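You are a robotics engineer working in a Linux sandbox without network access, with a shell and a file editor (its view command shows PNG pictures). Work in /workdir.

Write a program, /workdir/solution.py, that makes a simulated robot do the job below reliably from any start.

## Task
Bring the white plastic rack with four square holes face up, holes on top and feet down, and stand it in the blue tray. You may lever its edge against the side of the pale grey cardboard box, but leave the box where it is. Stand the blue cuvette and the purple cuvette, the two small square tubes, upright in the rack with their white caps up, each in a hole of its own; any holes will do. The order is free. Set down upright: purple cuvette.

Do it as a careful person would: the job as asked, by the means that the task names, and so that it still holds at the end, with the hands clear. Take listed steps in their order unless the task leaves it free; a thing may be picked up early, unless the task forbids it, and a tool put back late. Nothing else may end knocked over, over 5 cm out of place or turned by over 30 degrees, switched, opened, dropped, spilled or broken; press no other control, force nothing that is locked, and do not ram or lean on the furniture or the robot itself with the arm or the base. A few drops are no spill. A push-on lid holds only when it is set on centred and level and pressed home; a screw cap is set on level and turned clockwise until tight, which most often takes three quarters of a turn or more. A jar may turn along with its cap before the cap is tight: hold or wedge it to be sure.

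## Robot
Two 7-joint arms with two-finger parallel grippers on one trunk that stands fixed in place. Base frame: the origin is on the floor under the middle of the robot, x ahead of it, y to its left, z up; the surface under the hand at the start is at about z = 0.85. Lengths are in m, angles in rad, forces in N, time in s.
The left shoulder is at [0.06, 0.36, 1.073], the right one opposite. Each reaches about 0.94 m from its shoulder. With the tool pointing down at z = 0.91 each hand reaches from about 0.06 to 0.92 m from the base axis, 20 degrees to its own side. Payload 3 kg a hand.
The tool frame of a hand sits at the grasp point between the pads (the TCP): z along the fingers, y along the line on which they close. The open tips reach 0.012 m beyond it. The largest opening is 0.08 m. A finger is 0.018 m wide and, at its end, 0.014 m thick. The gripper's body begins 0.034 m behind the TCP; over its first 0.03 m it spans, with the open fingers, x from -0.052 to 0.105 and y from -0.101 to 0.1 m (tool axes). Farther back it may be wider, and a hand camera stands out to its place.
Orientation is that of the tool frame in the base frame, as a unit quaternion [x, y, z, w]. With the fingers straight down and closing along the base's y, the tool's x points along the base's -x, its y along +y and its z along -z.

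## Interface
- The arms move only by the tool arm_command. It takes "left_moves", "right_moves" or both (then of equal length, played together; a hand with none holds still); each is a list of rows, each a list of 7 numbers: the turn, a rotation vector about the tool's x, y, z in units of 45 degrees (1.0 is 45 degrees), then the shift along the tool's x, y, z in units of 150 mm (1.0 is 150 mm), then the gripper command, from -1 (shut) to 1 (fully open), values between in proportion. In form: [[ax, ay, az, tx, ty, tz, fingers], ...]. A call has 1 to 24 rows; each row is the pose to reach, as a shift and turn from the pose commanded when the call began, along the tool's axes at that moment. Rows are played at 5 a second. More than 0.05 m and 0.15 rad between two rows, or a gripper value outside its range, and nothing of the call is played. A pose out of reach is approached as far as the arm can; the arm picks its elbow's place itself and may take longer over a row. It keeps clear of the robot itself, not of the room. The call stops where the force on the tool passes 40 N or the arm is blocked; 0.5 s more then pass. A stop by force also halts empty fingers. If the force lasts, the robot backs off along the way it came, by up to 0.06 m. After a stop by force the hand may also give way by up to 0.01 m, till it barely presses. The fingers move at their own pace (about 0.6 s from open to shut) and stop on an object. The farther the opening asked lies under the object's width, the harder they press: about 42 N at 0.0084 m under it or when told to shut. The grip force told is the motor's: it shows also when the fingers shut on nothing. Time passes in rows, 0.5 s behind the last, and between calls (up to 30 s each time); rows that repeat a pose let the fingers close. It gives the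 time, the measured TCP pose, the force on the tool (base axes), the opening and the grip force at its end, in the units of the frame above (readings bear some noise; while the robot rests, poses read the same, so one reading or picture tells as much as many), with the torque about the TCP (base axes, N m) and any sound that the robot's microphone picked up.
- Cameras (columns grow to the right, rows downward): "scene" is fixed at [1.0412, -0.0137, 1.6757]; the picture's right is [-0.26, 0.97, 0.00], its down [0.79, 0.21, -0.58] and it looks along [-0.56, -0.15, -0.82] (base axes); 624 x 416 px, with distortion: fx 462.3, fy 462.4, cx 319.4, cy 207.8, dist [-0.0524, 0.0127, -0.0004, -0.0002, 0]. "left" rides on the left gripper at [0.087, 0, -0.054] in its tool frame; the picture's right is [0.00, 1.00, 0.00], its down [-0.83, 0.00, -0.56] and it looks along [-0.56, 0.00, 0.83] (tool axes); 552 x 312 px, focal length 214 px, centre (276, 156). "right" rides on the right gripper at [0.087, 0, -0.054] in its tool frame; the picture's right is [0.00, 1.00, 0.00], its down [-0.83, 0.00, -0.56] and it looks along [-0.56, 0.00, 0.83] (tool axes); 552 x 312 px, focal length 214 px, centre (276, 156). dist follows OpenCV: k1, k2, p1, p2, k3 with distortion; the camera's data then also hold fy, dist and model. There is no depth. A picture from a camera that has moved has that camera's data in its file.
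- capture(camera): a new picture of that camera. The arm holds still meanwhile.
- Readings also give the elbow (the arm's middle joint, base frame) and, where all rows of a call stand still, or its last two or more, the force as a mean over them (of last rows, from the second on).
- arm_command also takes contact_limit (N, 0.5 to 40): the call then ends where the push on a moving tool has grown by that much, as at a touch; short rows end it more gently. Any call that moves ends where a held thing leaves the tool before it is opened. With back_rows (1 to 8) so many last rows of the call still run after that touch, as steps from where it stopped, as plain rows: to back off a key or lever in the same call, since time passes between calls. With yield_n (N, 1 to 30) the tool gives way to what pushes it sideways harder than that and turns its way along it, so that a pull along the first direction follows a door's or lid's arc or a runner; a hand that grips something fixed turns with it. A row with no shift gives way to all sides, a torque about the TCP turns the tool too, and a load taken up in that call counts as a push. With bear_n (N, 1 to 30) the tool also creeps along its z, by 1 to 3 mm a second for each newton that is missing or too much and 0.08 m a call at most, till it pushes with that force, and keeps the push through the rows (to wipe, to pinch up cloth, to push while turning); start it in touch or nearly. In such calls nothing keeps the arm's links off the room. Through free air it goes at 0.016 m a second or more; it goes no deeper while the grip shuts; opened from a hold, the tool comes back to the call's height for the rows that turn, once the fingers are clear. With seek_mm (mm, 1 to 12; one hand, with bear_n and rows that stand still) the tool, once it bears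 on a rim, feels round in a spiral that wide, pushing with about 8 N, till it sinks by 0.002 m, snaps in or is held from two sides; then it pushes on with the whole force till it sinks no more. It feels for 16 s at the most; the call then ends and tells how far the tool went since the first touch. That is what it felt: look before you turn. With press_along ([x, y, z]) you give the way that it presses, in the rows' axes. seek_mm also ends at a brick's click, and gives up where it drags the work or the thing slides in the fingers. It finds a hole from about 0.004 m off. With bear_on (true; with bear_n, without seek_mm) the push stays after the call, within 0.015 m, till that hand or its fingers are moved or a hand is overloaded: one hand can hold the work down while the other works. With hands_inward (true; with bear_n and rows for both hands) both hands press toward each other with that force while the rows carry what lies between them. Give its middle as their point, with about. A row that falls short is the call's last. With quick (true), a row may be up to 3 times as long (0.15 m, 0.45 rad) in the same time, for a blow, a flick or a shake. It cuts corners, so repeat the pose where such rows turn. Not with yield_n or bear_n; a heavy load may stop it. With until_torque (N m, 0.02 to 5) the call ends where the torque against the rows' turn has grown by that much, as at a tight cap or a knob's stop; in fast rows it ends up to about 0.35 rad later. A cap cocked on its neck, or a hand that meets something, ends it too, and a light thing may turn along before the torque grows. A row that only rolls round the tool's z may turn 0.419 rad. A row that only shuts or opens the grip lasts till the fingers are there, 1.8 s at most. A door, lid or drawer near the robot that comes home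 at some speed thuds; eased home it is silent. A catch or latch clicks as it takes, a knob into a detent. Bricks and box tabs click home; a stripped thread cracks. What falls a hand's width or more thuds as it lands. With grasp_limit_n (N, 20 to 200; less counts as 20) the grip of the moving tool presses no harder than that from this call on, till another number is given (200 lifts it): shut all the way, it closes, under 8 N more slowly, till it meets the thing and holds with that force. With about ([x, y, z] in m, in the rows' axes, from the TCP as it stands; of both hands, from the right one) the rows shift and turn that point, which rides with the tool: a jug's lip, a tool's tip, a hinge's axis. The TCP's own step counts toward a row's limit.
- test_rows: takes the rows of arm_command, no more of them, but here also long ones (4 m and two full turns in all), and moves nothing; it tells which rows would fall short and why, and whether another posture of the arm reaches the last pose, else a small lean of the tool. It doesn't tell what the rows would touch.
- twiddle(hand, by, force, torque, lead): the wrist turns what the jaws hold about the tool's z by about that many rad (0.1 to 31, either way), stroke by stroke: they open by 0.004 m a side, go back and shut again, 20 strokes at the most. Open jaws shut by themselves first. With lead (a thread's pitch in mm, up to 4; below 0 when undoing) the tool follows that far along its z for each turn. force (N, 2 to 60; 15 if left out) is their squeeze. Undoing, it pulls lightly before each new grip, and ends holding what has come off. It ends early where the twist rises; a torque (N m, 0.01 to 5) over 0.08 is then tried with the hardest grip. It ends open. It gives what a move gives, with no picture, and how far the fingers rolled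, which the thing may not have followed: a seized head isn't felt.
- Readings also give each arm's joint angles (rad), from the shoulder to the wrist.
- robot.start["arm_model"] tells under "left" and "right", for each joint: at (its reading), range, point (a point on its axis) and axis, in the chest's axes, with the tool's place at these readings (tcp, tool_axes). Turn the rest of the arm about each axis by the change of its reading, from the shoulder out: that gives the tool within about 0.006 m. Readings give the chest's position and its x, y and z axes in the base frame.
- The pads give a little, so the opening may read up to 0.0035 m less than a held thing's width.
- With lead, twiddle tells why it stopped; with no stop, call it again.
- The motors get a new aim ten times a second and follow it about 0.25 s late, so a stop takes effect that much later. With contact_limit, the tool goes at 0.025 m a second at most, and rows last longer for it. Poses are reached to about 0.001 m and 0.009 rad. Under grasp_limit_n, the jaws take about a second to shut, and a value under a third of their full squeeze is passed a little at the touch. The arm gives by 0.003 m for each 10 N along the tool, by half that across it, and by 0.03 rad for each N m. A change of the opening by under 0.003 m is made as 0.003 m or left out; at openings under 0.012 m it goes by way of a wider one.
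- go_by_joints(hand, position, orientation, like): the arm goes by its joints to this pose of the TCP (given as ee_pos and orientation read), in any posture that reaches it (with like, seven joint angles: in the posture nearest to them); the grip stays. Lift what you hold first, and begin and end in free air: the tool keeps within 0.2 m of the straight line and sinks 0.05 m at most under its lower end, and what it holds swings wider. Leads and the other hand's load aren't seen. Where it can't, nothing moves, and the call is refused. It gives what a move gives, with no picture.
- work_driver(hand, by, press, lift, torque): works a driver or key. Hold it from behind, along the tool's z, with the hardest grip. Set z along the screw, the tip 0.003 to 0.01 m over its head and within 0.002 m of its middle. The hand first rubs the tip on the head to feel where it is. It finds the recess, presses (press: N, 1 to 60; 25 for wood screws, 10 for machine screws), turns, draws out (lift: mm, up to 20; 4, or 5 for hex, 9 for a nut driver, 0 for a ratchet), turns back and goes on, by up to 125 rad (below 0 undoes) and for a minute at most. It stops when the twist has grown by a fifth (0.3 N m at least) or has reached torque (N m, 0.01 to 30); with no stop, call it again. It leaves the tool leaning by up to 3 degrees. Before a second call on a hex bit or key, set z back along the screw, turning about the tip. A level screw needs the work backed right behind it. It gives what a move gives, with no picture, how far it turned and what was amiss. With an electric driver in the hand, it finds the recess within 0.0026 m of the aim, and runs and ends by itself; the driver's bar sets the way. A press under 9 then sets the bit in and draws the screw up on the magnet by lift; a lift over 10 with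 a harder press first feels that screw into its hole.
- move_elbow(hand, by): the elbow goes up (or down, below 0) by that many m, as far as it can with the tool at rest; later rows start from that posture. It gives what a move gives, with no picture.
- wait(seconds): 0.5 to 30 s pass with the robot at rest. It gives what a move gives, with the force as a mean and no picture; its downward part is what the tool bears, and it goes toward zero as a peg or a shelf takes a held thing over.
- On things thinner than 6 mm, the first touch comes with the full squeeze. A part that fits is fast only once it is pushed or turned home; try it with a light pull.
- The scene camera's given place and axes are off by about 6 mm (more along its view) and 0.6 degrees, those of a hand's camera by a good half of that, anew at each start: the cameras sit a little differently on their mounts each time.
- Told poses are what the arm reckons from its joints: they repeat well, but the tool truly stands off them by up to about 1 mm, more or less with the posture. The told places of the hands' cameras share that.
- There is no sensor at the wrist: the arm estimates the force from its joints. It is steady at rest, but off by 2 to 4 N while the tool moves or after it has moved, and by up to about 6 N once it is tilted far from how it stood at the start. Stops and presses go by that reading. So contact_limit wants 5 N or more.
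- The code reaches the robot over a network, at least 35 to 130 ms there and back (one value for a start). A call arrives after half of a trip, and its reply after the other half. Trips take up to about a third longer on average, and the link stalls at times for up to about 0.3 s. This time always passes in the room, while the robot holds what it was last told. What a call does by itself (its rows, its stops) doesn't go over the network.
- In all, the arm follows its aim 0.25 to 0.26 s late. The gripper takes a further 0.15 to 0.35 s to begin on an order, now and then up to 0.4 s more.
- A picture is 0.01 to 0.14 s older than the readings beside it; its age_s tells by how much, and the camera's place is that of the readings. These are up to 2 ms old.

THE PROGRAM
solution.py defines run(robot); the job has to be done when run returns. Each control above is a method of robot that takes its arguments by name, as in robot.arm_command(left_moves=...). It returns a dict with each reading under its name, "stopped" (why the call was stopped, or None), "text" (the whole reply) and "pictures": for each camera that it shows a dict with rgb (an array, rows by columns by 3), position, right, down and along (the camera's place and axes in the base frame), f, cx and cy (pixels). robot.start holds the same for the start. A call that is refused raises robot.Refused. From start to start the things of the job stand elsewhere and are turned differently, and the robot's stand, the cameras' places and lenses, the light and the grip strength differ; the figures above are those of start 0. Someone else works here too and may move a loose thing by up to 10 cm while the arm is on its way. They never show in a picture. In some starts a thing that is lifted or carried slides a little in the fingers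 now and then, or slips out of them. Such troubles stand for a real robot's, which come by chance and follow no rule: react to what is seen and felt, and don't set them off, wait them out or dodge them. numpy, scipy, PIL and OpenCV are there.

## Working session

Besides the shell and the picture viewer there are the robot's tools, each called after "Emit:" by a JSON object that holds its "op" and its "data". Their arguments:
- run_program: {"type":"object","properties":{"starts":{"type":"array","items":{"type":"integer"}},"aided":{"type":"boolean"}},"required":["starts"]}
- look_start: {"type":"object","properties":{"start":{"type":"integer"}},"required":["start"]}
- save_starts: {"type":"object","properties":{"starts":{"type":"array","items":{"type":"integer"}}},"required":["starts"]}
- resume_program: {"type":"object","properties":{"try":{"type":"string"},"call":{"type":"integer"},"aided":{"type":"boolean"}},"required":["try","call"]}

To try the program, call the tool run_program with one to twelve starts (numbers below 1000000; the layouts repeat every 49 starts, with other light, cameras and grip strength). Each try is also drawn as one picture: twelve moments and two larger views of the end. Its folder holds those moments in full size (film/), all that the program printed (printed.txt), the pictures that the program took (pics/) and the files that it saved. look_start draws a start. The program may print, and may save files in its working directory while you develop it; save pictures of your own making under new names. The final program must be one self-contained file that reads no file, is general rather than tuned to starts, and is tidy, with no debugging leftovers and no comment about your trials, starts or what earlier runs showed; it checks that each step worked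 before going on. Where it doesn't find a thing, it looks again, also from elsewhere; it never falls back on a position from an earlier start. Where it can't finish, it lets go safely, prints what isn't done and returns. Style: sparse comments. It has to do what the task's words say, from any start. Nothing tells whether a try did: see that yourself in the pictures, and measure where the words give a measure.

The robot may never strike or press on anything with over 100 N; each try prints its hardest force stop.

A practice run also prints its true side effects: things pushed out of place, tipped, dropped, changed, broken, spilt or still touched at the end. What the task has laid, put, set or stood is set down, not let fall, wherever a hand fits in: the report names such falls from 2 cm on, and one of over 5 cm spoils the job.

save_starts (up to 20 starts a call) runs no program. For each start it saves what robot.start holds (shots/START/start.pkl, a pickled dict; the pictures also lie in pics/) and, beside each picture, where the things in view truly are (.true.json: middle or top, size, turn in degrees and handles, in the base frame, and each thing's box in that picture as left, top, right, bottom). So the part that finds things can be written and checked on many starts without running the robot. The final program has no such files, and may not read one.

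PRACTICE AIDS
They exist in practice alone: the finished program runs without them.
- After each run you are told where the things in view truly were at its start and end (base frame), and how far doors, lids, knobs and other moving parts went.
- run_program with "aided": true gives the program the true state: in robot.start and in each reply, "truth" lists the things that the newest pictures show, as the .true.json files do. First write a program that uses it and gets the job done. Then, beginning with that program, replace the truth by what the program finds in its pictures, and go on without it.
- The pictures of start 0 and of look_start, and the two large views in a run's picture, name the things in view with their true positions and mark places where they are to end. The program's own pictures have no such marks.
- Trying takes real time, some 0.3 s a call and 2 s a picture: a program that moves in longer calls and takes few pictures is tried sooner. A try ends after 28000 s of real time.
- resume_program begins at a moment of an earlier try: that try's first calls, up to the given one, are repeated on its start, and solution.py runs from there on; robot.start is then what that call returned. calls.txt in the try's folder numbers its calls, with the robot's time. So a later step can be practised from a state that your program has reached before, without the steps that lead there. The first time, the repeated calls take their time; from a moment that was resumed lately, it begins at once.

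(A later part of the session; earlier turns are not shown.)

View /tmp/a.png

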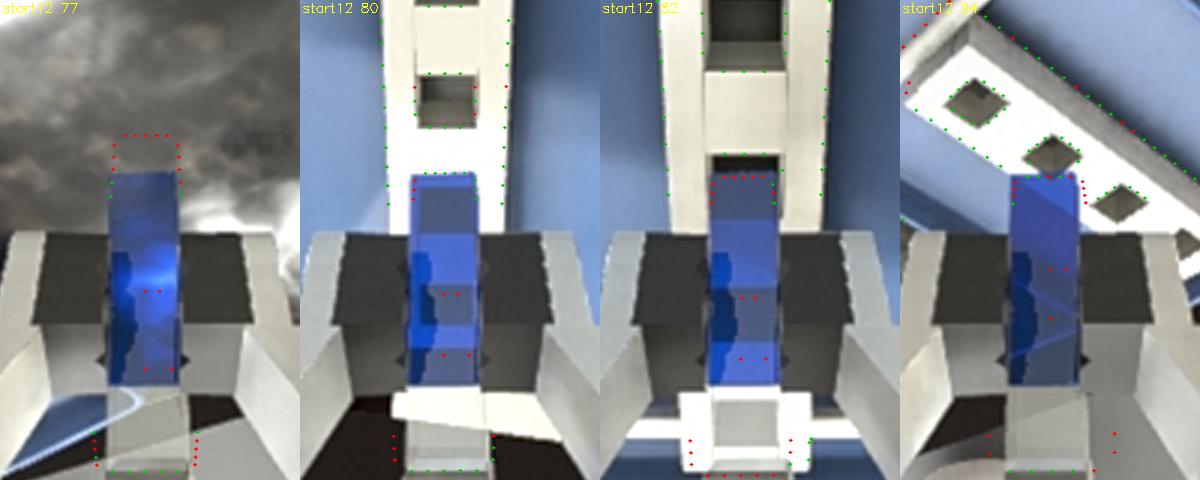

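```bash
cd /workdir; ls; wc -l parts/*.py; cat parts/e_arm.py parts/f_hands.py
```

```text
__pycache__
dev
parts
pics
runs
shots
solution.py
start0
  126 parts/a_geo.py
  121 parts/b_shapes.py
  137 parts/c_vision.py
  297 parts/d_scene.py
  109 parts/e_arm.py
  228 parts/f_hands.py
  614 parts/g_job.py
 1632 total


# ---------------------------------------------------------------- the arms

DOWN = np.diag([-1.0, 1.0, -1.0])
LINK_RADIUS = 0.075
ELBOW_LEVEL = 1.25
STRAIGHT, NEARLY_STRAIGHT = 0.55, 0.72


def pointing(point, yaw=0.0, tilt=0.0):
    """The tool at a point, turned by yaw about the vertical and tilted forward, in degrees."""
    return frame(rot(rad(yaw) * Z) @ rot(-rad(tilt) * Y) @ DOWN, point)


def yaw_and_lean(T):
    lean = swing(-Z, T[..., :3, 2])
    twist = np.swapaxes(lean, -1, -2) @ T[..., :3, :3] @ DOWN
    return np.arctan2(twist[..., 1, 0], twist[..., 0, 0]), (rotvec(lean)[..., None, :] @ twist)[..., 0, :]


def between(A, B, shares, long_way=False):
    """Poses from A to B that turn about the vertical, the short or the long way, while their lean changes evenly."""
    (yaw, lean), (end_yaw, end_lean) = yaw_and_lean(A), yaw_and_lean(B)
    turn = (end_yaw - yaw + np.pi) % (2 * np.pi) - np.pi
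    if long_way:
        turn -= np.copysign(2 * np.pi, turn)
    s = np.asarray(shares)[:, None]
    R = rot((yaw + s * turn) * Z) @ rot(lean + s * (end_lean - lean)) @ DOWN
    return frame(R, A[:3, 3] + s * (B[:3, 3] - A[:3, 3]))


def spaced(start, path, step, turn):
    """The path with poses added or left out, so that rows are about evenly long."""
    path = np.concatenate([start[None], path])
    steps = change(path[:-1], path[1:])
    lengths = np.maximum(np.maximum(norm(steps[:, :3]) / step, norm(steps[:, 3:]) / turn), 1e-9)
    ends = np.cumsum(lengths)
    at = np.linspace(0, ends[-1], int(ends[-1]) + 2)[1:]
    i = np.minimum(np.searchsorted(ends, at), len(ends) - 1)
    return nudged(path[i], steps[i] * (1 - (ends[i] - at) / lengths[i])[:, None])


class Arm:
    """The kinematics of one arm, for many postures at a time."""

    def __init__(self, model, chest):
        self.at, self.limits = np.array(model["at"]), np.array(model["range"])
        self.limits[3, 0] = max(self.limits[3, 0], STRAIGHT)
        self.points = apply(chest, np.array(model["point"]))
        self.axes = unit(np.array(model["axis"]) @ chest[:3, :3].T)
        self.tool = chest @ frame(rot(rotvec(np.array(model["tool_axes"]).T)), model["tcp"])

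    def forward(self, q):
        turns = rot((q - self.at)[..., None] * self.axes)
        moves = frame(turns, self.points - (turns @ self.points[..., None])[..., 0])
        for i in range(1, 7):
            moves[:, i] = moves[:, i - 1] @ moves[:, i]
        R = moves[..., :3, :3]
        points = (R @ self.points[..., None])[..., 0] + moves[..., :3, 3]
        return moves[:, 6] @ self.tool, points, (R @ self.axes[..., None])[..., 0]

    def solve(self, goals, q, rounds):
        """Steps from postures q toward the goals, easing away from the joints' ends and keeping the elbow high;
        the postures and their misses."""
        low, high = self.limits.T
        for _ in range(rounds):
            tool, points, axes = self.forward(q)
            miss = change(tool, goals) * [1, 1, 1, 0.3, 0.3, 0.3]
            miss *= np.minimum(1, 0.12 / np.maximum(norm(miss), 1e-9))[:, None]
            J = np.concatenate([np.cross(axes, tool[:, None, :3, 3] - points), 0.3 * axes], 2)
            ease = np.maximum(low + 0.4 - q, 0) - np.maximum(q - high + 0.4, 0)
            give = np.where(np.minimum(q - low, high - q) < 0.01, 0.1, 1.0)[..., None] * J
            raising = np.cross(axes[:, :3], points[:, None, 3] - points[:, :3])[..., 2]
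            ease[:, :3] += 8 * raising * np.maximum(ELBOW_LEVEL - points[:, 3, 2:], 0)
            ease *= 0.4
            rest = miss - np.sum(J * ease[..., None], 1)
            step = give @ np.linalg.solve(np.swapaxes(J, 1, 2) @ give + 2e-4 * np.eye(6), rest[..., None])
            q = np.clip(q + ease + step[..., 0], low, high)
        return q, norm(change(self.forward(q)[0], goals) * [1, 1, 1, 0.3, 0.3, 0.3])

    def margin(self, q, miss):
        low, high = self.limits.T
        return np.where(miss < 0.004, np.minimum(q - low, high - q).min(-1), -1)

    def reach(self, goals):
        """An easy posture for each goal, and how far it stays from the joints' ends (below 0: out of reach)."""
        away = goals[:, :3, 3] - 0.2 * goals[:, :3, 2] - self.points[0]
        q = np.tile([0, 0.1, 0, 2.0, 0, 1.2, 0], (len(goals), 1))
        q[:, 0] = np.arctan2(away[:, 1], away[:, 0]) * self.axes[0, 2]
        roll = (yaw_and_lean(goals)[0] - yaw_and_lean(self.forward(q)[0])[0]) * -self.axes[0, 2]
        middle = self.limits[6].mean()
        q[:, 6] = (roll - middle + np.pi) % (2 * np.pi) - np.pi + middle
        q, miss = self.solve(goals, np.clip(q, *self.limits.T), 22)
        return q, np.minimum(self.margin(q, miss), q[:, 3] - NEARLY_STRAIGHT)

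    def follow(self, paths, q):
        """Postures along several paths of equal length, and each path's least margin."""
        q, postures, margins = np.tile(q, (len(paths), 1)), [], []
        for k in range(paths.shape[1]):
            q, miss = self.solve(paths[:, k], q, 3)
            postures.append(q)
            margins.append(self.margin(q, miss))
        return np.stack(postures, 1), np.stack(margins, 1)

    def link_gaps(self, q, obstacles):
        points = self.forward(q.reshape(-1, 7))[1]
        links = points[:, None, 3] + np.linspace(0, 1, 5)[:, None] * (points[:, None, 4] - points[:, None, 3])
        return (distances(links, obstacles).min(1) - LINK_RADIUS).reshape(q.shape[:-1])


# ---------------------------------------------------------------- moving

PARKED = {"left": pointing((0.35, 0.45, 1.3)), "right": pointing((0.38, -0.46, 1.22))}
BENCH = (frame(p=(0.6, 0, TABLE)), block(1500, 1500, (-100, 0))[None])
SIDE_COUNTER = (frame(p=(0.45, -0.47, TABLE)), block((-800, 0), (-600, 0), (0, 220))[None])
INSTRUMENT = [(np.eye(4), block((0, 800), (110, 600), (0, 285))),
              (frame(rot(-0.38 * X)), block((0, 800), (0, 200), (0, 300)))]
OPEN = 0.08

Load = namedtuple("Load", "name grip opening")


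def other(hand):
    return "left" if hand == "right" else "right"


def backed(tool, by):
    return shifted(tool, -by * tool[..., :3, 2])


def bonus(value, enough):
    return np.minimum(value / enough, 1)


def near(A, B, shift, turn):
    step = change(A, B)
    return (norm(step[..., :3]) < shift) & (norm(step[..., 3:]) < turn)


class Hands:
    """The robot's two hands: what they hold, where they can go and how they get there."""

    def __init__(self, robot, scene):
        self.robot, self.scene, self.now = robot, scene, robot.start
        chest = frame(np.array(self.now["chest axes"]).T, self.now["chest position"])
        self.arms = {hand: Arm(self.now["arm_model"][hand], chest) for hand in PARKED}
        self.opening = {hand: OPEN for hand in PARKED}
        self.held = {}
        self.shunned = []
        self.instrument = frame(p=(0.47, 0.1, TABLE))

    def tool(self, hand):
        return frame(Rotation.from_quat(self.now[hand + "_orientation"]).as_matrix(), self.now[hand + "_ee_pos"])

    def width(self, hand):
        return self.now[hand + "_width"]

    def joints(self, hand):
        return np.array(self.now[hand + "_joint angles"])

    def capture(self, hand):
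        return View(hand, self.robot.capture(camera=hand)["pictures"][hand], self.tool(hand), self.width(hand))

    def command(self, control, **arguments):
        """Runs one of the robot's controls and checks the grips; why it stopped early, or None."""
        try:
            self.now = control(**arguments)
        except self.robot.Refused as refusal:
            raise Setback(f"the robot refuses a move: {refusal}")
        for hand, load in list(self.held.items()):
            if self.width(hand) < thickness(load.name, load.grip) - 0.004 or self.now[hand + "_finger_force"] < 2:
                self.opening[hand] = self.held.pop(hand).opening
                raise Slip(f"the {load.name} has left the fingers", self.tool(hand)[:3, 3])
        return self.now["stopped"]

    def rows(self, hand, base, path):
        local = inv(base) @ path
        turns = rotvec(local[:, :3, :3])
        for before, turn in zip(turns, turns[1:]):
            if norm(turn - before) > np.pi:
                turn -= 2 * np.pi * unit(turn)
        fingers = np.full(len(path), np.clip(self.opening[hand] / 0.04 - 1, -1, 1))
        return np.column_stack([turns / rad(45), local[:, :3, 3] / 0.15, fingers])

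    def play(self, hand, path, **options):
        base = self.tool(hand)
        while len(path):
            rows = self.rows(hand, base, path[:24])
            rows = rows[:max(1, np.cumprod(norm(rows[:, :3]) < 3.6).sum())]
            stopped = self.command(self.robot.arm_command, **{hand + "_moves": rows.tolist()}, **options)
            if stopped:
                return stopped
            base, path = path[len(rows) - 1], path[len(rows):]
        return None

    def slide(self, hand, goal, step=0.02, **options):
        return self.play(hand, spaced(self.tool(hand), goal[None], step, 0.1), **options)

    def trim(self, hand, goal, within=0.0007):
        for _ in range(2):
            if not near(self.tool(hand), goal, within, 8 * within) and self.slide(hand, goal):
                break
        if not near(self.tool(hand), goal, 0.004, 0.05):
            raise Setback("the hand falls short of its goal")

    def approach(self, hand, goal):
        """Moves slowly, ready to stop at a touch."""
        if not self.slide(hand, goal, 0.005, contact_limit=9):
            self.trim(hand, goal)
        elif not near(self.tool(hand), goal, 0.003, 0.05):
            raise Setback("the hand met something on its way")

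    def set_fingers(self, hand, opening, **options):
        self.opening[hand] = opening
        self.play(hand, np.array([self.tool(hand)] * 4), **options)

    def floors(self):
        tray = [(self.scene.pose["tray"], SHAPES["tray"].solids[:1])] if "tray" in self.scene.pose else []
        return [BENCH] + tray

    def obstacles(self, hand, without=(), alone=False):
        """The things, the instrument at the left, what stands on the counter at the right, and the other hand."""
        things = [(T, SHAPES[n].solids[n == "tray":]) for n, T in self.scene.pose.items() if n not in without]
        instrument = [(self.instrument @ place, solid[None]) for place, solid in INSTRUMENT]
        alone = alone or other(hand) in self.held and self.held[other(hand)].name in without
        partner = [] if alone else [(self.tool(other(hand)), self.bulk(other(hand))[0][1])]
        return things + instrument + [SIDE_COUNTER] + partner

    def bulk(self, hand, opening=None, load=None):
        """The blocks of a hand, and of a load, each with their pose in the tool's frame."""
        parts = [(np.eye(4), np.vstack([PALM, finger_blocks(self.width(hand) if opening is None else opening)]))]
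        return parts + ([(load.grip, SHAPES[load.name].solids)] if load else [])

    def rate(self, hand, tools, opening, obstacles, spare=1):
        """How good each pose is for closing or opening the fingers there; -inf where it is not possible."""
        merit = np.full(len(tools), -np.inf)
        fingers, palm_room = finger_blocks(opening), 0.002 + 0.003 * spare
        palm_gap = gaps(tools, PALM, obstacles + self.floors())
        i = np.flatnonzero((palm_gap > palm_room) & (gaps(tools, fingers, self.floors()) > 0))
        way = np.array([backed(tools[i], by) for by in (0, 0.015, 0.03, 0.05)])
        finger_gap = gaps(way, fingers, obstacles).min(0)
        palm_gap = np.minimum(palm_gap[i], gaps(way[2:], PALM, obstacles + self.floors()).min(0))
        free = (finger_gap > 0.0015 * spare) & (palm_gap > palm_room)
        i, finger_gap, palm_gap = i[free], finger_gap[free], palm_gap[free]
        if len(i):
            q, margin = self.arms[hand].reach(tools[i])
            link_gap = self.arms[hand].link_gaps(q, obstacles + [BENCH])
            value = bonus(finger_gap, 0.008) + 2 * bonus(palm_gap, 0.02) + bonus(margin, 0.4) + bonus(link_gap, 0.05)
            value -= sum(near(failed, tools[i], 0.012, 0.25) for failed in self.shunned)
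            merit[i] = np.where((margin > 0.03 + 0.05 * spare) & (link_gap > 0.005 * spare), value, -np.inf)
        return merit

    def route(self, hand, start, q, goal, then, bulk, obstacles):
        """A clear way from start to goal from which the poses in then are in reach: path and last posture, or None."""
        paths, costs = [], []
        low, high = start[2, 3], goal[2, 3]
        for long_way in (False, True):
            line = between(start, goal, np.linspace(0, 1, 33), long_way)
            across = between(start, goal, np.clip(np.linspace(-1 / 6, 7 / 6, 33), 0, 1), long_way)
            paths.append(line)
            costs.append(0.4 * long_way)
            for rise, (path, knee) in itertools.product((0, 0.03, 0.07, 0.12, 0.19), ((across, 4), (line, 9))):
                path, top = path.copy(), max(low, high) + rise
                path[:, 2, 3] = np.interp(np.arange(33), (0, knee, 32 - knee, 32), (low, top, top, high))
                paths.append(path)
                costs.append(0.4 * long_way + 0.05 + 3 * rise * len(bulk))
        paths, obstacles = np.array(paths), obstacles + self.floors()
        gap = np.min([gaps(paths @ place, blocks, obstacles) for place, blocks in bulk], 0)
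        clear = (gap.min(1) > min(0.012, gap[0, 0] - 0.001, gap[0, -1] - 0.001)) & (gap[0, -1] > 0.001)
        if not clear.any():
            return None
        paths, costs, gap = paths[clear], np.array(costs)[clear], gap[clear]
        postures, margins = self.arms[hand].follow(np.concatenate([paths, np.tile(then, (len(paths), 1, 1, 1))], 1), q)
        link_gap = self.arms[hand].link_gaps(postures, obstacles)
        merit = 3 * bonus(gap, 0.04).mean(1) + 2 * bonus(gap.min(1), 0.025) + bonus(margins.min(1), 0.2) - costs
        merit[(margins[:, 2:].min(1) < 0) | (margins[:, 32:].min(1) < 0.02) | (link_gap[:, 2:].min(1) < 0)] = -np.inf
        best = np.argmax(merit)
        return (paths[best, 1:], postures[best, -1]) if np.isfinite(merit[best]) else None

    def in_reach(self, hand, path):
        path = path[np.unique(np.linspace(0, len(path) - 1, 24).round().astype(int))]
        try:
            reply = self.robot.test_rows(**{hand + "_moves": self.rows(hand, self.tool(hand), path).tolist()})
        except self.robot.Refused:
            return False
        return "fall short" not in reply["text"]

    def way_to(self, hand, goal, then=None, opening=None):
        """A path from where the hand is to the goal, which the robot confirms to be in reach, or None."""
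        then = goal[None] if then is None else then
        found = self.route(hand, self.tool(hand), self.joints(hand), goal, then,
                           self.bulk(hand, opening, self.held.get(hand)), self.obstacles(hand))
        return found[0] if found and self.in_reach(hand, np.concatenate([found[0], then])) else None

    def lift_elbow(self, hand):
        """Raises a low elbow as far as the arm allows; the room that is left under it."""
        height = self.now[hand + "_elbow"][2]
        if height < ELBOW_LEVEL - 0.02:
            self.command(self.robot.move_elbow, hand=hand, by=ELBOW_LEVEL + 0.03 - height)
        return distances(np.array([self.now[hand + "_elbow"]]), self.obstacles(hand, alone=True))[0] - LINK_RADIUS

    def go(self, hand, path):
        """Plays a path in stretches, the shorter the less room the elbow has."""
        step, turn = (0.02, 0.1) if hand in self.held else (0.035, 0.13)
        rest, room = spaced(self.tool(hand), path, step, turn), self.lift_elbow(hand)
        while len(rest):
            count = int(np.clip(room / 0.012, 3, 23))
            stopped, rest = self.play(hand, spaced(self.tool(hand), rest[:count], step, turn)), rest[count:]
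            if stopped:
                raise Setback(f"the arm was stopped: {stopped}")
            before, room = room, self.lift_elbow(hand)
            if room < min(before - 0.003, -0.015):
                raise Setback("the elbow comes too low")
        self.trim(hand, path[-1], 0.002)

    def travel(self, hand, goal):
        path = self.way_to(hand, goal, opening=max(self.opening[hand], self.width(hand)))
        if path is not None:
            self.go(hand, path)
        return path is not None

    def rise(self, hand, height):
        tool = self.tool(hand)
        if tool[2, 3] < height - 0.005:
            self.slide(hand, shifted(tool, (height - tool[2, 3]) * Z))

    def park(self, hand, afresh=False):
        """Takes a hand out of the way; afresh also brings the arm back into its easiest posture."""
        goal = PARKED[hand]
        if not near(self.tool(hand), goal, 0.02, 0.05) and not self.travel(hand, goal):
            self.rise(hand, 1.25)
            afresh = True
        easy = self.arms[hand].reach(goal[None])[0][0]
        if afresh and np.abs(easy - self.joints(hand)).max() > 0.3:
            self.command(self.robot.go_by_joints, hand=hand, position=goal[:3, 3].tolist(), like=easy.tolist(),
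                         orientation=Rotation.from_matrix(goal[:3, :3]).as_quat().tolist())
```

```bash
cd /workdir; sed -n 1,330p parts/g_job.py
```

```text
# ---------------------------------------------------------------- the job

VANTAGES = [[pointing((0.47, -0.17, 1.2)), pointing((0.52, -0.02, 1.2), -50),
             pointing((0.62, -0.36, 1.17), 90), pointing((0.74, -0.17, 1.17), 160)],
            [pointing((0.6, -0.2, 1.08), 170), pointing((0.48, -0.28, 1.08), 100),
             pointing((0.5, -0.42, 1.1)), pointing((0.42, -0.1, 1.08), -10)],
            [pointing((0.72, -0.02, 1.17), 20), pointing((0.82, -0.1, 1.15), 120),
             pointing((0.8, -0.42, 1.12), 90), pointing((0.68, -0.42, 1.1), 20)]]
HOVER = 0.055
LIFT = {"tray": 0.035, "bench": 0.035, "hole": 0.06, "air": 0.0}
GRIP_FORCE = {"rack": 40, "purple": 28, "blue": 28}
SEEN = 0.5


def yawed(R, angles):
    return rot(np.outer(rad(angles), Z)) @ R


def overlooking(point, yaw, height):
    """The tool at a height over the bench, from where its camera looks at a point aslant."""
    tool = pointing((point[0], point[1], TABLE + height), yaw)
    return shifted(tool, (0.84 * height - 0.042) * tool[:3, 0])


def snags(tools):
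    """Whether a cuvette's cap would lie along an edge or a groove of the pads, where it can jam."""
    reach = apply(tools, corners(finger_blocks(0)[:1]))[..., 0].max(-1)
    return (reach > CAP_BLOCK[0] - CAP_BLOCK[3] - 0.002) & (np.abs(tools[:, 0, [0, 2]]).max(1) > np.cos(rad(12)))


def suits(kind, grips, spare):
    """How well each grip suits a kind of destination."""
    if kind == "hole":
        lean = np.arccos(np.clip(-grips[:, 2, 0], -1, 1))
        return np.where(lean < rad(40 - 14 * spare), -2 * lean - 60 * np.abs(grips[:, 2, 3] - 0.009), -np.inf)
    return np.where((grips[:, 2, 2] > 0.3) | (kind != "air"), 0, -np.inf)


class Job:
    def __init__(self, robot):
        self.scene = Scene()
        self.hands = Hands(robot, self.scene)
        self.first_view = View("left", robot.start["pictures"]["left"], self.hands.tool("left"), self.hands.width("left"))
        self.near_edge = None
        self.focus = None
        self.aim = None
        self.doubted = {}
        self.to_bench = False
        self.patience = 28

    # ------------------------------------------------------------ the state of things

    def hole_of(self, name):
        return self.scene.hole_under(self.scene.pose[name]) if name in self.scene.pose else None

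    def seated(self):
        return [name for name in TUBES if self.hole_of(name) is not None]

    def rack_done(self):
        pose = self.scene.pose
        if "rack" not in pose or "tray" not in pose:
            return False
        inside = apply(inv(pose["tray"]) @ pose["rack"], SHAPES["rack"].corners)
        return pose["rack"][2, 2] > np.cos(rad(3)) and (np.abs(inside[:, :2]) < (0.108, 0.068)).all()

    def undone(self):
        return ["rack"] * (not self.rack_done()) + [name for name in TUBES if name not in self.seated()]

    def in_hands(self):
        return [load.name for load in self.hands.held.values()]

    def missing(self):
        return [name for name in SHAPES if name not in self.scene.pose and name not in self.in_hands()]

    def put(self, name, T):
        """Notes a thing's new pose; cuvettes in the rack go along with it."""
        pose = self.scene.pose
        if name in ("rack", "tray") and name in pose and T[:3, 0] @ pose[name][:3, 0] < 0:
            T = T @ frame(rot(np.pi * Z))
        for rider in self.seated() if name == "rack" else ():
            pose[rider] = T @ inv(pose[name]) @ pose[rider]
        pose[name] = levelled(T) if name in TUBES else T

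    # ------------------------------------------------------------ looking

    def picture(self, hand):
        """Takes a picture, measures from it how the hand's load sits, and blanks the load out of it."""
        view, held = self.hands.capture(hand), self.hands.held
        if hand in held:
            fit = self.scene.in_hand(held[hand].name, held[hand].grip, view)
            if fit.share > 0.45:
                held[hand] = held[hand]._replace(grip=fit.pose)
            seen = inv(self.scene.camera(view)) @ view.tool @ held[hand].grip
            view.free = view.without(view.free, SHAPES[held[hand].name].solids, seen, 0.001)
        return view

    def look(self, hand, wanted=None):
        """Measures the wanted thing in a new picture, and follows any other that has been moved."""
        scene, view = self.scene, self.picture(hand)
        for name in [n for n in SHAPES if n in scene.pose and n not in self.in_hands()]:
            share, count = scene.quality(name, scene.pose[name], [view])
            if name != wanted and (share > 0.25 or count < 40 or name in self.seated()):
                continue
            fit = scene.refit(name, view)
            if fit.share < 0.7 or fit.count < 15:
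                found = scene.seek(name, [view])
                if found and found.share > max(0.72, fit.share + 0.1) and found.count > 40 and scene.is_flat(name, found.pose):
                    fit = found
            if fit.share > (SEEN if name == wanted else 0.7) and fit.count >= 15:
                self.put(name, fit.pose)
            elif name == wanted and norm(self.doubted.get(name, 0) - scene.pose[name][:3, 3]) > 0.005:
                self.doubted[name] = scene.pose[name][:3, 3]
                raise Setback(f"the {name} is not seen where it was", self.doubted[name])

    def identify(self, views):
        """Fits each thing to the views, or searches them for it; the names of those that they show."""
        scene, shown, rough = self.scene, set(), self.near_edge is None
        for name in [n for n in SHAPES if n not in self.in_hands()]:
            fit = scene.settle(name, scene.pose[name], views) if name in scene.pose else Fit(None, 0, 100)
            if fit.count < 40:
                continue
            if fit.share < 0.7:
                found = scene.seek(name, views)
                if found and found.count >= 60 and found.share > max(0.35 if rough else 0.6, fit.share + 0.08):
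                    fit = found
            if fit.share > (0.35 if rough else SEEN):
                self.put(name, fit.pose)
                shown.add(name)
                if rough and name != "tray":
                    scene.calibrate(views)
            elif name not in ("box", "tray"):
                scene.pose.pop(name, None)
        return shown

    def views_from(self, hand, vantages, most):
        """Pictures from the first reachable pose of each vantage."""
        views = []
        for poses in vantages:
            if len(views) < most and any(self.hands.travel(hand, pose) for pose in poses):
                views.append(self.picture(hand))
        return views

    def around(self, point):
        yaws = np.array([15, 75, 135, 180, -35, -90]) + self.scene.random.uniform(-15, 15)
        return [[overlooking(point, yaw, height) for height in (0.13, 0.2, 0.3)] for yaw in yaws]

    def rounds(self):
        """The vantages of each round of a survey, and how many pictures it takes."""
        if self.focus is not None:
            yield self.around(self.focus), 3
        for number, poses in enumerate(VANTAGES):
            yield [[pose] for pose in poses], 4
            if number == 0 and "tray" in self.scene.pose:
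                yield self.around(self.scene.pose["tray"][:3, 3]), 5

    def survey(self):
        """Looks closely at the place in doubt, then from other sides while a thing is missing; the names shown."""
        hands, shown = self.hands, set()
        hand = next(iter(hands.held), "right")
        if self.near_edge is None:
            hands.rise("left", PARKED["left"][2, 3])
        hands.park(other(hand))
        if not hands.held:
            hands.opening[hand] = OPEN
        for vantages, most in self.rounds():
            views = self.views_from(hand, vantages, most)
            if len(views) < 2 and not hands.held:
                hands.park(hand, afresh=True)
                views = self.views_from(hand, vantages, most)
            if len(views) >= 2:
                shown |= self.identify(views)
                if self.near_edge is None and not {"box", "tray"} & set(self.missing()):
                    self.calibrate(views)
            if hands.held or shown and not self.missing():
                break
        if self.near_edge is None:
            raise Setback("not found: " + ", ".join(self.missing()))
        return shown

    def calibrate(self, views):
        """Fits the cameras' mounts, with two close views added, and lays out the room to work in."""
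        scene, hands = self.scene, self.hands
        hands.instrument = frame(p=scene.pose["box"][:3, 3] * (1, 1, 0) + (-0.25, 0.315, TABLE))
        name = next(n for n in ("purple", "blue", "rack", "tray") if n in scene.pose)
        over = scene.pose[name][:3, 3] * (1, 1, 0) + (TABLE + 0.09) * Z
        scene.calibrate(views + [self.picture("right") for yaw in (130, 20) if hands.travel("right", pointing(over, yaw))])
        scene.calibrate([self.first_view], trust=True)
        self.near_edge = float(np.clip(scene.pose["box"][0, 3] - 0.26, 0.44, 0.6))

    # ------------------------------------------------------------ where things can go

    def on_bench(self, name, turns, height, room, close_to):
        """Poses at the best free spots of the bench, and the liking of each."""
        grid = np.meshgrid(self.near_edge + np.arange(0, 0.2, 0.03), np.arange(-0.43, -0.02, 0.03), [TABLE + 0.01])
        points = np.stack(grid, -1).reshape(-1, 3)
        things = [(T, SHAPES[n].solids + np.repeat([0, 0.05 * (n == "box")], 3))
                  for n, T in self.scene.pose.items() if n != name]
        space = distances(points, things)
        liking = bonus(space, room + 0.04) * 2 - 2 - 3 * norm(points[:, :2] - close_to[:2])
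        best = np.argsort(-np.where(space > room, liking, -np.inf))[:min(10, np.sum(space > room))]
        spots = points[best, None] * (1, 1, 0) + (TABLE + height) * Z
        return frame(turns[None], spots).reshape(-1, 4, 4), np.repeat(liking[best], len(turns))

    def in_tray(self):
        offsets = np.array([(x, y, 0.006) for x in (-0.015, 0, 0.015) for y in (-0.015, 0, 0.015)])
        targets = self.scene.pose["tray"] @ frame(yawed(np.eye(3), (0, 180))[:, None], offsets).reshape(-1, 4, 4)
        targets[:, 2, 3] = TRAY_FLOOR + RACK_TOP
        far = norm(targets[:, :2, 3] - self.hands.arms["right"].points[0, :2])
        from_box = distances(targets[:, :3, 3], [(self.scene.pose["box"], SHAPES["box"].solids)])
        liking = 2 * bonus(from_box, 0.13) - 15 * np.maximum(far - 0.72, 0) - np.tile(12 * norm(offsets[:, :2]), 2)
        tubes = [(T, SHAPES[n].solids) for n, T in self.scene.pose.items() if n in TUBES]
        space = gaps(targets, SHAPES["rack"].solids, tubes)
        return targets[space > 0.025], liking[space > 0.025]

    def in_holes(self, name):
        taken = [self.hole_of(tube) for tube in self.seated() if tube != name]
        holes = [hole for hole in range(len(HOLES)) if hole not in taken]
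        targets = self.scene.pose["rack"] @ SEATS[holes, None] @ frame(rot(np.outer(rad([0, 90, 180, 270]), X)))
        targets = targets.reshape(-1, 4, 4)
        liking = np.repeat([-0.4 * any(abs(hole - t) == 1 for t in taken) for hole in holes], 4)
        liking = liking - 8 * np.maximum(self.near_edge - 0.05 - targets[:, 0, 3], 0)
        loose = [(T, SHAPES[n].solids) for n, T in self.scene.pose.items() if n in TUBES and n != name]
        free = gaps(shifted(targets, 0.01 * Z), SHAPES[name].solids, loose) > 0.003
        return targets[free], liking[free]

    def in_air(self):
        """The rack on end between the arms, with its holes toward the left one."""
        upright = np.array([np.column_stack([s * Z, s * X, Y]) for s in (1, -1)])
        turns = np.concatenate([yawed(R, (-20, 0, 20)) for R in upright])
        points = np.array([(self.near_edge + x, y, z) for x in (-0.05, 0) for y in (-0.28, -0.2)
                           for z in (0.98, 1.02, 1.07)])
        targets = frame(turns[None], points[:, None]).reshape(-1, 4, 4)
        things = self.hands.obstacles("left", ["rack"], alone=True)
        takers = np.array([targets @ frame(R, -R @ PAD) for R in yawed(DOWN, (0, 180))])
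        liking = self.hands.rate("left", takers.reshape(-1, 4, 4), 0.05, things).reshape(2, -1).max(0)
        good = np.isfinite(liking) & (gaps(targets, SHAPES["rack"].solids, things) > 0.02)
        return targets[good], (liking - targets[:, :3, 3] @ (8, 0, 5))[good]

    def destinations(self, hand, name, T, detour):
        """Where a thing, now at T, may go next, the best first: kind, target poses, liking of each."""
        here, yaws = T[:3, 3], np.arange(0, 360, 30)
        if name == "rack":
            yield ("tray",) + self.in_tray()
            if detour or T[2, 2] < 0.99:
                yield ("bench",) + self.on_bench(name, yawed(np.eye(3), yaws), RACK_TOP, 0.09, here)
            if hand == "right":
                yield ("air",) + self.in_air()
            if detour:
                yield ("bench",) + self.on_bench(name, yawed(DOWN, yaws), RACK_TOP, 0.09, here)
        else:
            if self.rack_done():
                yield ("hole",) + self.in_holes(name)
            if detour or T[2, 0] < 0.99 or here[2] > TABLE + TUBE_END + 0.002:
                yield ("bench",) + self.on_bench(name, yawed(CAP_UP, yaws), TUBE_END, 0.05, here)
            if detour:
                turns = np.concatenate([yawed(rot(rad(roll) * X), (90, 135, 180, -90)) for roll in (0, 90, 180, 270)])
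                targets, liking = self.on_bench(name, turns, TUBE_SIDE, 0.06, np.array([self.near_edge, -0.24]))
                yield "bench", targets, liking + targets[:, 1, 0] + self.scene.random.uniform(0, 0.7, len(liking))

    # ------------------------------------------------------------ planning a transfer

    def square_grasps(self, name, lengthwise):
        """Tool poses, their liking and the width to grasp; the fingers close on the sides of a thing,
        or lengthwise: on a cuvette's ends or on a foot of the rack."""
        T = self.scene.pose[name]
        if name == "rack" and lengthwise:
            width, points = 0.0075, SIGNS[::2] * (0.072, 0.029, 0.00765)
            sides, liking = yawed(np.eye(3), (90, -90)), np.zeros(len(points))
        elif name == "rack":
            width, points = 0.032, np.outer([0, -0.017, 0.017, -0.034, 0.034, -0.048, 0.048], X)
            sides, liking = rot(np.outer(rad([0, 180]), X)), -12 * norm(points)
        elif lengthwise:
            width, points = 2 * TUBE_END, np.outer([0, -0.003, 0.003, -0.005, 0.005], Y)
            sides, liking = yawed(np.eye(3), (90, -90)), -100 * norm(points)
        else:
            width, points = 2 * TUBE_SIDE, np.outer([0.017, 0.02, 0.004, -0.004, -0.012], X)
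            sides, liking = rot(np.outer(rad([0, 90, 180, 270]), X)), np.array([0, -0.1, -0.1, -0.2, -0.4])
        R = (T[:3, :3] @ sides[:, None] @ rot(np.outer(rad(np.arange(0, 360, 5)), Y))).reshape(-1, 3, 3)
        R = R[R[:, 2, 2] < (0.3 if name in self.in_hands() else -0.3)]
        tools = frame(R[None], apply(T, points)[:, None] - R @ PAD).reshape(-1, 4, 4)
        askew = np.arccos(np.minimum(np.abs(tools[:, :3, 2] @ T[:3, :3]).max(1), 1))
        liking = np.repeat(liking, len(R)) - 1.2 * askew
        if name == "rack":
            liking += 1.5 * bonus(norm(apply(inv(T) @ tools, CAMERA[None])[:, 0, 1:]), 0.055)
        return tools, liking, width

    def grasps(self, hand, name, lengthwise, loosely):
        """Possible grasps as tool poses, openings and merits; loose ones are higher up, aside or askew,
        for a thing that is hemmed in and turns into line as the fingers shut."""
        T, obstacles, random = self.scene.pose[name], self.hands.obstacles(hand), self.scene.random
        tools, liking, width = self.square_grasps(name, lengthwise)
        raised = np.zeros(len(tools))
        if loosely and len(tools):
            i = random.integers(len(tools), size=6000)
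            step = random.triangular(-1, 0, 1, (6000, 6)) * (0.007, 0.003 + width / 10, 0, 0, 0.2, 0.25 if lengthwise else 0.6)
            step[:, 3] = random.triangular(-0.3, 0, 0.3, 6000)
            raised = random.uniform(0, 0.007, 6000)
            tools, liking = tools[i] @ nudged(np.eye(4), step), liking[i] - 100 * norm(step[:, :3]) - 3 * norm(step[:, 3:])
        lowest = apply(tools, corners(finger_blocks(width + 0.016)))[:, :, 2].min(1)
        lift = np.maximum(self.scene.floor(T[:3, 3]) + 0.0012 - lowest, raised)
        tools, liking = shifted(tools, lift[:, None] * Z), liking - 100 * lift
        openings = width + np.array([0.018, 0.008])
        room = np.max([gaps(tools, finger_blocks(opening), obstacles) for opening in openings], 0)
        kept = np.flatnonzero((lift < 0.0075) & (room > 0.001) & ~(snags(inv(T) @ tools) & (name in TUBES)))
        kept = kept[np.argsort(-liking[kept] - bonus(room[kept], 0.008))[:1200]]
        merits = np.array([self.hands.rate(hand, tools[kept], opening, obstacles, 0.7 if loosely else 1)
                           for opening in openings]) + liking[kept]
        good = np.isfinite(merits.max(0))
        return tools[kept][good], openings[merits.argmax(0)][good], merits.max(0)[good]

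    def rate_places(self, hand, name, kind, grips, opening, targets, spare):
        """The merit and the tool's pose for leaving a thing, held in each of the grips, at each target."""
        tools = targets[None] @ inv(grips)[:, None]
        lowest = apply(tools, corners(finger_blocks(opening)))[..., 2].min(-1)
        lift = np.maximum(apply(targets, SHAPES[name].corners)[..., 2].min(-1) + 0.0008 - lowest, 0)
        tools = shifted(tools, np.minimum(lift, 0.005 - 0.004 * spare)[..., None] * Z)
        merits = self.hands.rate(hand, tools.reshape(-1, 4, 4), opening, self.hands.obstacles(hand, [name]), spare)
        return merits.reshape(lift.shape) - 100 * lift + suits(kind, grips, spare)[:, None], tools

    def plan_pick(self, hand, name, detour=False):
        """A grasp from which a thing can be brought a step on: the path to it, its pose and opening, or None."""
        T = self.scene.pose[name]
        ways = [(False, False), (False, True), (True, False), (True, True)]
        for lengthwise, loosely in ways if detour else ways[::2] if name == "rack" else ways[:1]:
            tools, openings, merits = self.grasps(hand, name, lengthwise, loosely)
            for kind, targets, liking in self.destinations(hand, name, T, detour) if len(tools) else ():
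                if not len(targets):
                    continue
```

```bash
cd /workdir; sed -n 330,620p parts/g_job.py
```

```text
                    continue
                grips = inv(tools) @ T
                height = ((apply(inv(grips), corners(PALM)) @ targets[:, 2, :3].T).min(1) + targets[:, 2, 3]).max(1) - TABLE
                first = np.where(height > 0.004, merits + 2 * bonus(height, 0.02) + suits(kind, grips, 1), -np.inf)
                chosen = np.argsort(-first)[:min(np.isfinite(first).sum(), 4000 // len(targets), 80)]
                if not len(chosen):
                    continue
                total, places = self.rate_places(hand, name, kind, grips[chosen], openings[chosen].max(), targets, 1)
                plan = self.best_transfer(hand, name, kind, tools[chosen], openings[chosen], places,
                                          total + merits[chosen, None] + liking)
                if plan:
                    return plan
        return None

    def best_transfer(self, hand, name, kind, grasps, openings, places, merits):
        """Rehearses pairs of grasp and place, the best first, until one is in reach all the way."""
        hands = self.hands
        for _ in range(14):
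            i, j = np.unravel_index(np.argmax(merits), merits.shape)
            if not np.isfinite(merits[i, j]):
                break
            load, place = Load(name, inv(grasps[i]) @ self.scene.pose[name], openings[i]), places[i, j]
            pick = np.array([backed(grasps[i], HOVER / 2), grasps[i], self.lifted(hand, grasps[i], load)])
            alike = near(grasps[i], grasps, 1, rad(8))
            there = hands.route(hand, hands.tool(hand), hands.joints(hand), backed(grasps[i], HOVER), pick,
                                hands.bulk(hand, load.opening), hands.obstacles(hand))
            if not there or not hands.in_reach(hand, np.concatenate([there[0], pick])):
                merits[alike] = -np.inf
            elif hands.route(hand, pick[-1], there[1], shifted(place, LIFT[kind] * Z), np.array([place, backed(place, HOVER)]),
                             hands.bulk(hand, load.opening, load), hands.obstacles(hand, [name])):
                return there[0], grasps[i], load.opening
            else:
                merits[alike] -= 2 * near(place, places[alike], 1, rad(20))
                merits[i, j] = -np.inf
        return None

    def lifted(self, hand, tool, load):
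        """The tool raised from a grasp, and a little aside if that takes its load off a neighbour."""
        poses = shifted(tool, 0.035 * Z + 0.008 * np.array([0 * X, X, -X, Y, -Y]))
        room = gaps(poses @ load.grip, SHAPES[load.name].solids, self.hands.obstacles(hand, [load.name]))
        return poses[np.argmax(np.minimum(room, 0.008))]

    def plan_place(self, hand):
        """Where the hand's load goes next: kind, the thing's pose there and the path to a point over it."""
        hands = self.hands
        load, tool = hands.held[hand], hands.tool(hand)
        for kind, targets, liking in self.destinations(hand, load.name, tool @ load.grip, True):
            if not len(targets) or self.to_bench and kind != "bench":
                continue
            merits, places = (a[0] for a in self.rate_places(hand, load.name, kind, load.grip[None], load.opening, targets, 0))
            overs = shifted(places, LIFT[kind] * Z)
            merits += liking - 0.15 * norm(change(tool, overs)[:, 3:]) + 1.5 * near(tool, overs, 0.012, 0.25)
            for _ in range(12):
                j = np.argmax(merits)
                if not np.isfinite(merits[j]):
                    break
                path = hands.way_to(hand, overs[j], np.array([places[j], backed(places[j], HOVER)]))
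                if path is not None:
                    return kind, targets[j], path
                merits -= 2 * near(places[j], places, 1, rad(20))
                merits[j] = -np.inf
        raise Setback(f"no place for the {load.name} is in reach")

    # ------------------------------------------------------------ acting

    def close_on(self, hand, name, grasp):
        """Moves in along the fingers and shuts them on a thing."""
        hands, opening = self.hands, self.hands.opening[hand]
        hands.trim(hand, backed(grasp, HOVER), 0.0015)
        hands.approach(hand, grasp)
        hands.set_fingers(hand, 0, grasp_limit_n=GRIP_FORCE[name])
        grip = inv(hands.tool(hand)) @ self.scene.pose[name]
        axis = grip[:3, np.argmax(np.abs(grip[1, :3]))]
        R, middle = swing(axis * np.sign(axis[1]), Y) @ grip[:3, :3], gripped(name, grip)[:3]
        grip = frame(R, apply(grip, middle[None])[0] * (1, 0, 1) - R @ middle)
        if not -0.0035 < hands.width(hand) - thickness(name, grip) < 0.0008:
            hands.set_fingers(hand, opening)
            raise Setback(f"the fingers did not close squarely on the {name}")
        del self.scene.pose[name]
        hands.held[hand] = Load(name, grip, opening)
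        hands.shunned.append(grasp)
        self.to_bench = False

    def fetch(self, hand, name, detour):
        """Picks a thing up, if it can be brought on from there; whether it did."""
        hands = self.hands
        for _ in range(4):
            plan = self.plan_pick(hand, name, detour)
            if not plan:
                break
            path, self.aim, hands.opening[hand] = plan
            planned = self.scene.pose[name]
            hands.go(hand, path)
            self.look(hand, name)
            grasp = self.scene.pose[name] @ inv(planned) @ self.aim
            merit = hands.rate(hand, shifted(grasp, 0.001 * Z)[None], hands.opening[hand], hands.obstacles(hand), 0)
            if near(planned, self.scene.pose[name], 0.005, 0.1) and np.isfinite(merit[0]):
                self.close_on(hand, name, grasp)
                hands.slide(hand, self.lifted(hand, hands.tool(hand), hands.held[hand]), 0.008)
                self.picture(hand)
                return True
        return False

    def deliver(self, hand):
        """Takes the hand's load over its next place, looks again until both agree, and leaves it there."""
        hands, pose = self.hands, self.scene.pose
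        for _ in range(6):
            kind, target, path = self.plan_place(hand)
            self.aim = shifted(path[-1], -LIFT[kind] * Z)
            hands.go(hand, path)
            if kind == "air":
                return self.hand_over()
            base = {"tray": "tray", "hole": "rack"}.get(kind)
            before = pose[base] if base else None
            self.look(hand, base)
            if base:
                target = pose[base] @ inv(before) @ target
            if near(self.aim, target @ inv(hands.held[hand].grip), 0.007, 0.07):
                return self.insert(hand, target) if kind == "hole" else self.set_down(hand, target)
        raise Setback(f"the {hands.held[hand].name} does not come to rest over its place")

    def lower(self, hand, place, beyond):
        """Sinks to a pose and beyond it until the load touches; how far above the pose it ended."""
        hands, goal = self.hands, shifted(place, -beyond * Z)
        touched = hands.slide(hand, goal, 0.0012, contact_limit=6)
        if not touched and not near(hands.tool(hand), goal, beyond + 0.002, 0.05):
            raise Setback("the hand falls short of its goal")
        return hands.tool(hand)[2, 3] - place[2, 3]

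    def let_go(self, hand, T):
        hands = self.hands
        load = hands.held.pop(hand)
        self.put(load.name, T)
        wide = min(load.opening + 0.02, OPEN)
        roomy = np.isfinite(hands.rate(hand, shifted(hands.tool(hand), 0.001 * Z)[None], wide, hands.obstacles(hand), 0))
        hands.set_fingers(hand, hands.width(hand) + 0.004)
        hands.set_fingers(hand, wide if roomy[0] else load.opening)
        hands.slide(hand, backed(hands.tool(hand), HOVER), 0.012)

    def set_down(self, hand, target):
        hands, name = self.hands, self.hands.held[hand].name
        leeway = 0.019 if name in TUBES else 0.005
        for _ in range(4):
            place = target @ inv(hands.held[hand].grip)
            hands.approach(hand, shifted(place, (leeway + 0.004) * Z))
            self.picture(hand)
            if near(place, target @ inv(hands.held[hand].grip), 0.003, 0.035):
                if self.lower(hand, place, min(leeway, 0.011)) > leeway:
                    break
                self.let_go(hand, target)
                return self.look(hand, name)
        raise Setback(f"the {name} does not come down on its place")

    def insert(self, hand, target):
        """Lines the cuvette up with its hole by sight, just over the rack, and sinks it in by feel."""
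        hands, pose, name = self.hands, self.scene.pose, self.hands.held[hand].name
        in_rack, depth = inv(pose["rack"]) @ target, RACK_TOP - HOLE_FLOOR
        for aside in ((0, 0), (0, 0), (1, 0), (-1, 0), (0, 1), (0, -1)):
            for attempt in range(4):
                place = pose["rack"] @ in_rack @ inv(hands.held[hand].grip)
                place = shifted(place, 0.0015 * place[:3, :2] @ aside * (1, 1, 0))
                over = shifted(place, (depth + 0.005) * Z)
                if not near(self.aim, place, 0.015, 0.2):
                    raise Setback(f"the {name} is no longer over its hole")
                if attempt and near(hands.tool(hand), over, 0.0012, 0.025):
                    break
                hands.approach(hand, over)
                self.look(hand, "rack")
            hands.trim(hand, over, 0.0004)
            if self.lower(hand, place, 0.004) < 0.006:
                self.let_go(hand, pose["rack"] @ in_rack)
                self.focus = pose["rack"][:3, 3]
                return
            hands.slide(hand, over, 0.004)
        self.to_bench = True
        raise Setback(f"the {name} does not go into its hole")

    def hand_over(self):
        """The left hand takes the rack from the right one, from the side of the holes."""
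        hands, pose = self.hands, self.scene.pose
        try:
            for _ in range(3):
                self.picture("right")
                planned = pose["rack"] = hands.tool("right") @ hands.held["right"].grip
                plan = self.plan_pick("left", "rack")
                if not plan:
                    break
                path, grasp, hands.opening["left"] = plan
                hands.go("left", path)
                self.picture("right")
                if near(planned, hands.tool("right") @ hands.held["right"].grip, 0.004, 0.08):
                    self.close_on("left", "rack", grasp)
                    break
        finally:
            pose.pop("rack", None)
        if "left" not in hands.held:
            raise Setback("the left hand cannot take the rack")
        hands.set_fingers("right", hands.held.pop("right").opening)
        hands.slide("right", backed(hands.tool("right"), HOVER), 0.012)
        hands.park("right")
        self.picture("left")

    def pick_up_next(self):
        """Picks up the rack, or a cuvette that stands, or one that lies; a detour only if nothing else helps."""
        hands, pose = self.hands, self.scene.pose
        names = [name for name in self.undone() if name in pose]
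        if "rack" in names and self.seated():
            names = self.seated()
        names.sort(key=lambda name: (name != "rack", pose[name][2, 0] < 0.9, -pose[name][1, 3]))
        if not names:
            raise Setback("not found: " + ", ".join(self.missing()))
        hands.park("left")
        if any(self.fetch("right", name, False) for name in names):
            return
        for hand, detour in (("right", False), ("right", True), ("left", False), ("left", True)):
            hands.park("right", afresh=True)
            if any(self.fetch(hand, name, detour) for name in names):
                self.patience -= detour
                return
        raise Setback("nothing can be grasped", pose[names[0]][:3, 3])

    def withdraw(self):
        """After a setback, takes empty fingers back the way they came and lifts the hands off the things."""
        hands = self.hands
        for hand in PARKED:
            tool = hands.tool(hand)
            if hand not in hands.held and not near(tool, PARKED[hand], 0.02, 0.05):
                hands.slide(hand, backed(tool, 0.04), 0.01)
            hands.rise(hand, min(hands.tool(hand)[2, 3] + 0.04, TABLE + 0.11))

    def give_up(self):
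        """Puts what is held down on the bench, at worst right where it is, and takes the hands away."""
        hands, self.to_bench = self.hands, True
        for planned in (True, True, False, False):
            try:
                for hand in list(hands.held):
                    if planned:
                        self.withdraw()
                        self.deliver(hand)
                    else:
                        hands.slide(hand, shifted(hands.tool(hand), -0.4 * Z), 0.004, contact_limit=8)
                        self.let_go(hand, hands.tool(hand) @ hands.held[hand].grip)
                for hand in PARKED:
                    hands.park(hand)
                return
            except Setback as setback:
                print("Setback:", setback.reason)

    def work(self):
        """Surveys, picks up and delivers until the pictures show the job done; whether they did."""
        hands, sure, shaken = self.hands, False, False
        while self.patience > 0:
            self.patience -= 0.2
            try:
                if shaken:
                    shaken = False
                    self.withdraw()
                if not sure or self.focus is not None:
                    shown, sure, self.focus = self.survey(), True, None
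                    if not self.undone() and shown >= {"rack", *TUBES}:
                        hands.park("right")
                        return True
                elif hands.held:
                    self.deliver(next(iter(hands.held)))
                elif self.undone():
                    self.pick_up_next()
                else:
                    raise Setback("the cuvettes have not been seen in the rack", self.scene.pose["rack"][:3, 3])
            except Setback as setback:
                print("Setback:", setback.reason)
                if not isinstance(setback, Slip):
                    self.patience -= 1
                    hands.shunned += [] if self.aim is None else [self.aim]
                self.focus = self.aim[:3, 3] if setback.where is None and self.aim is not None else setback.where
                self.aim, sure, shaken = None, False, True
        return False


def run(robot):
    job = Job(robot)
    if job.work():
        print("Done: the rack stands in the tray with both cuvettes in it.")
    else:
        job.give_up()
        print("Not done:", ", ".join(job.undone()) or "the last check")
```

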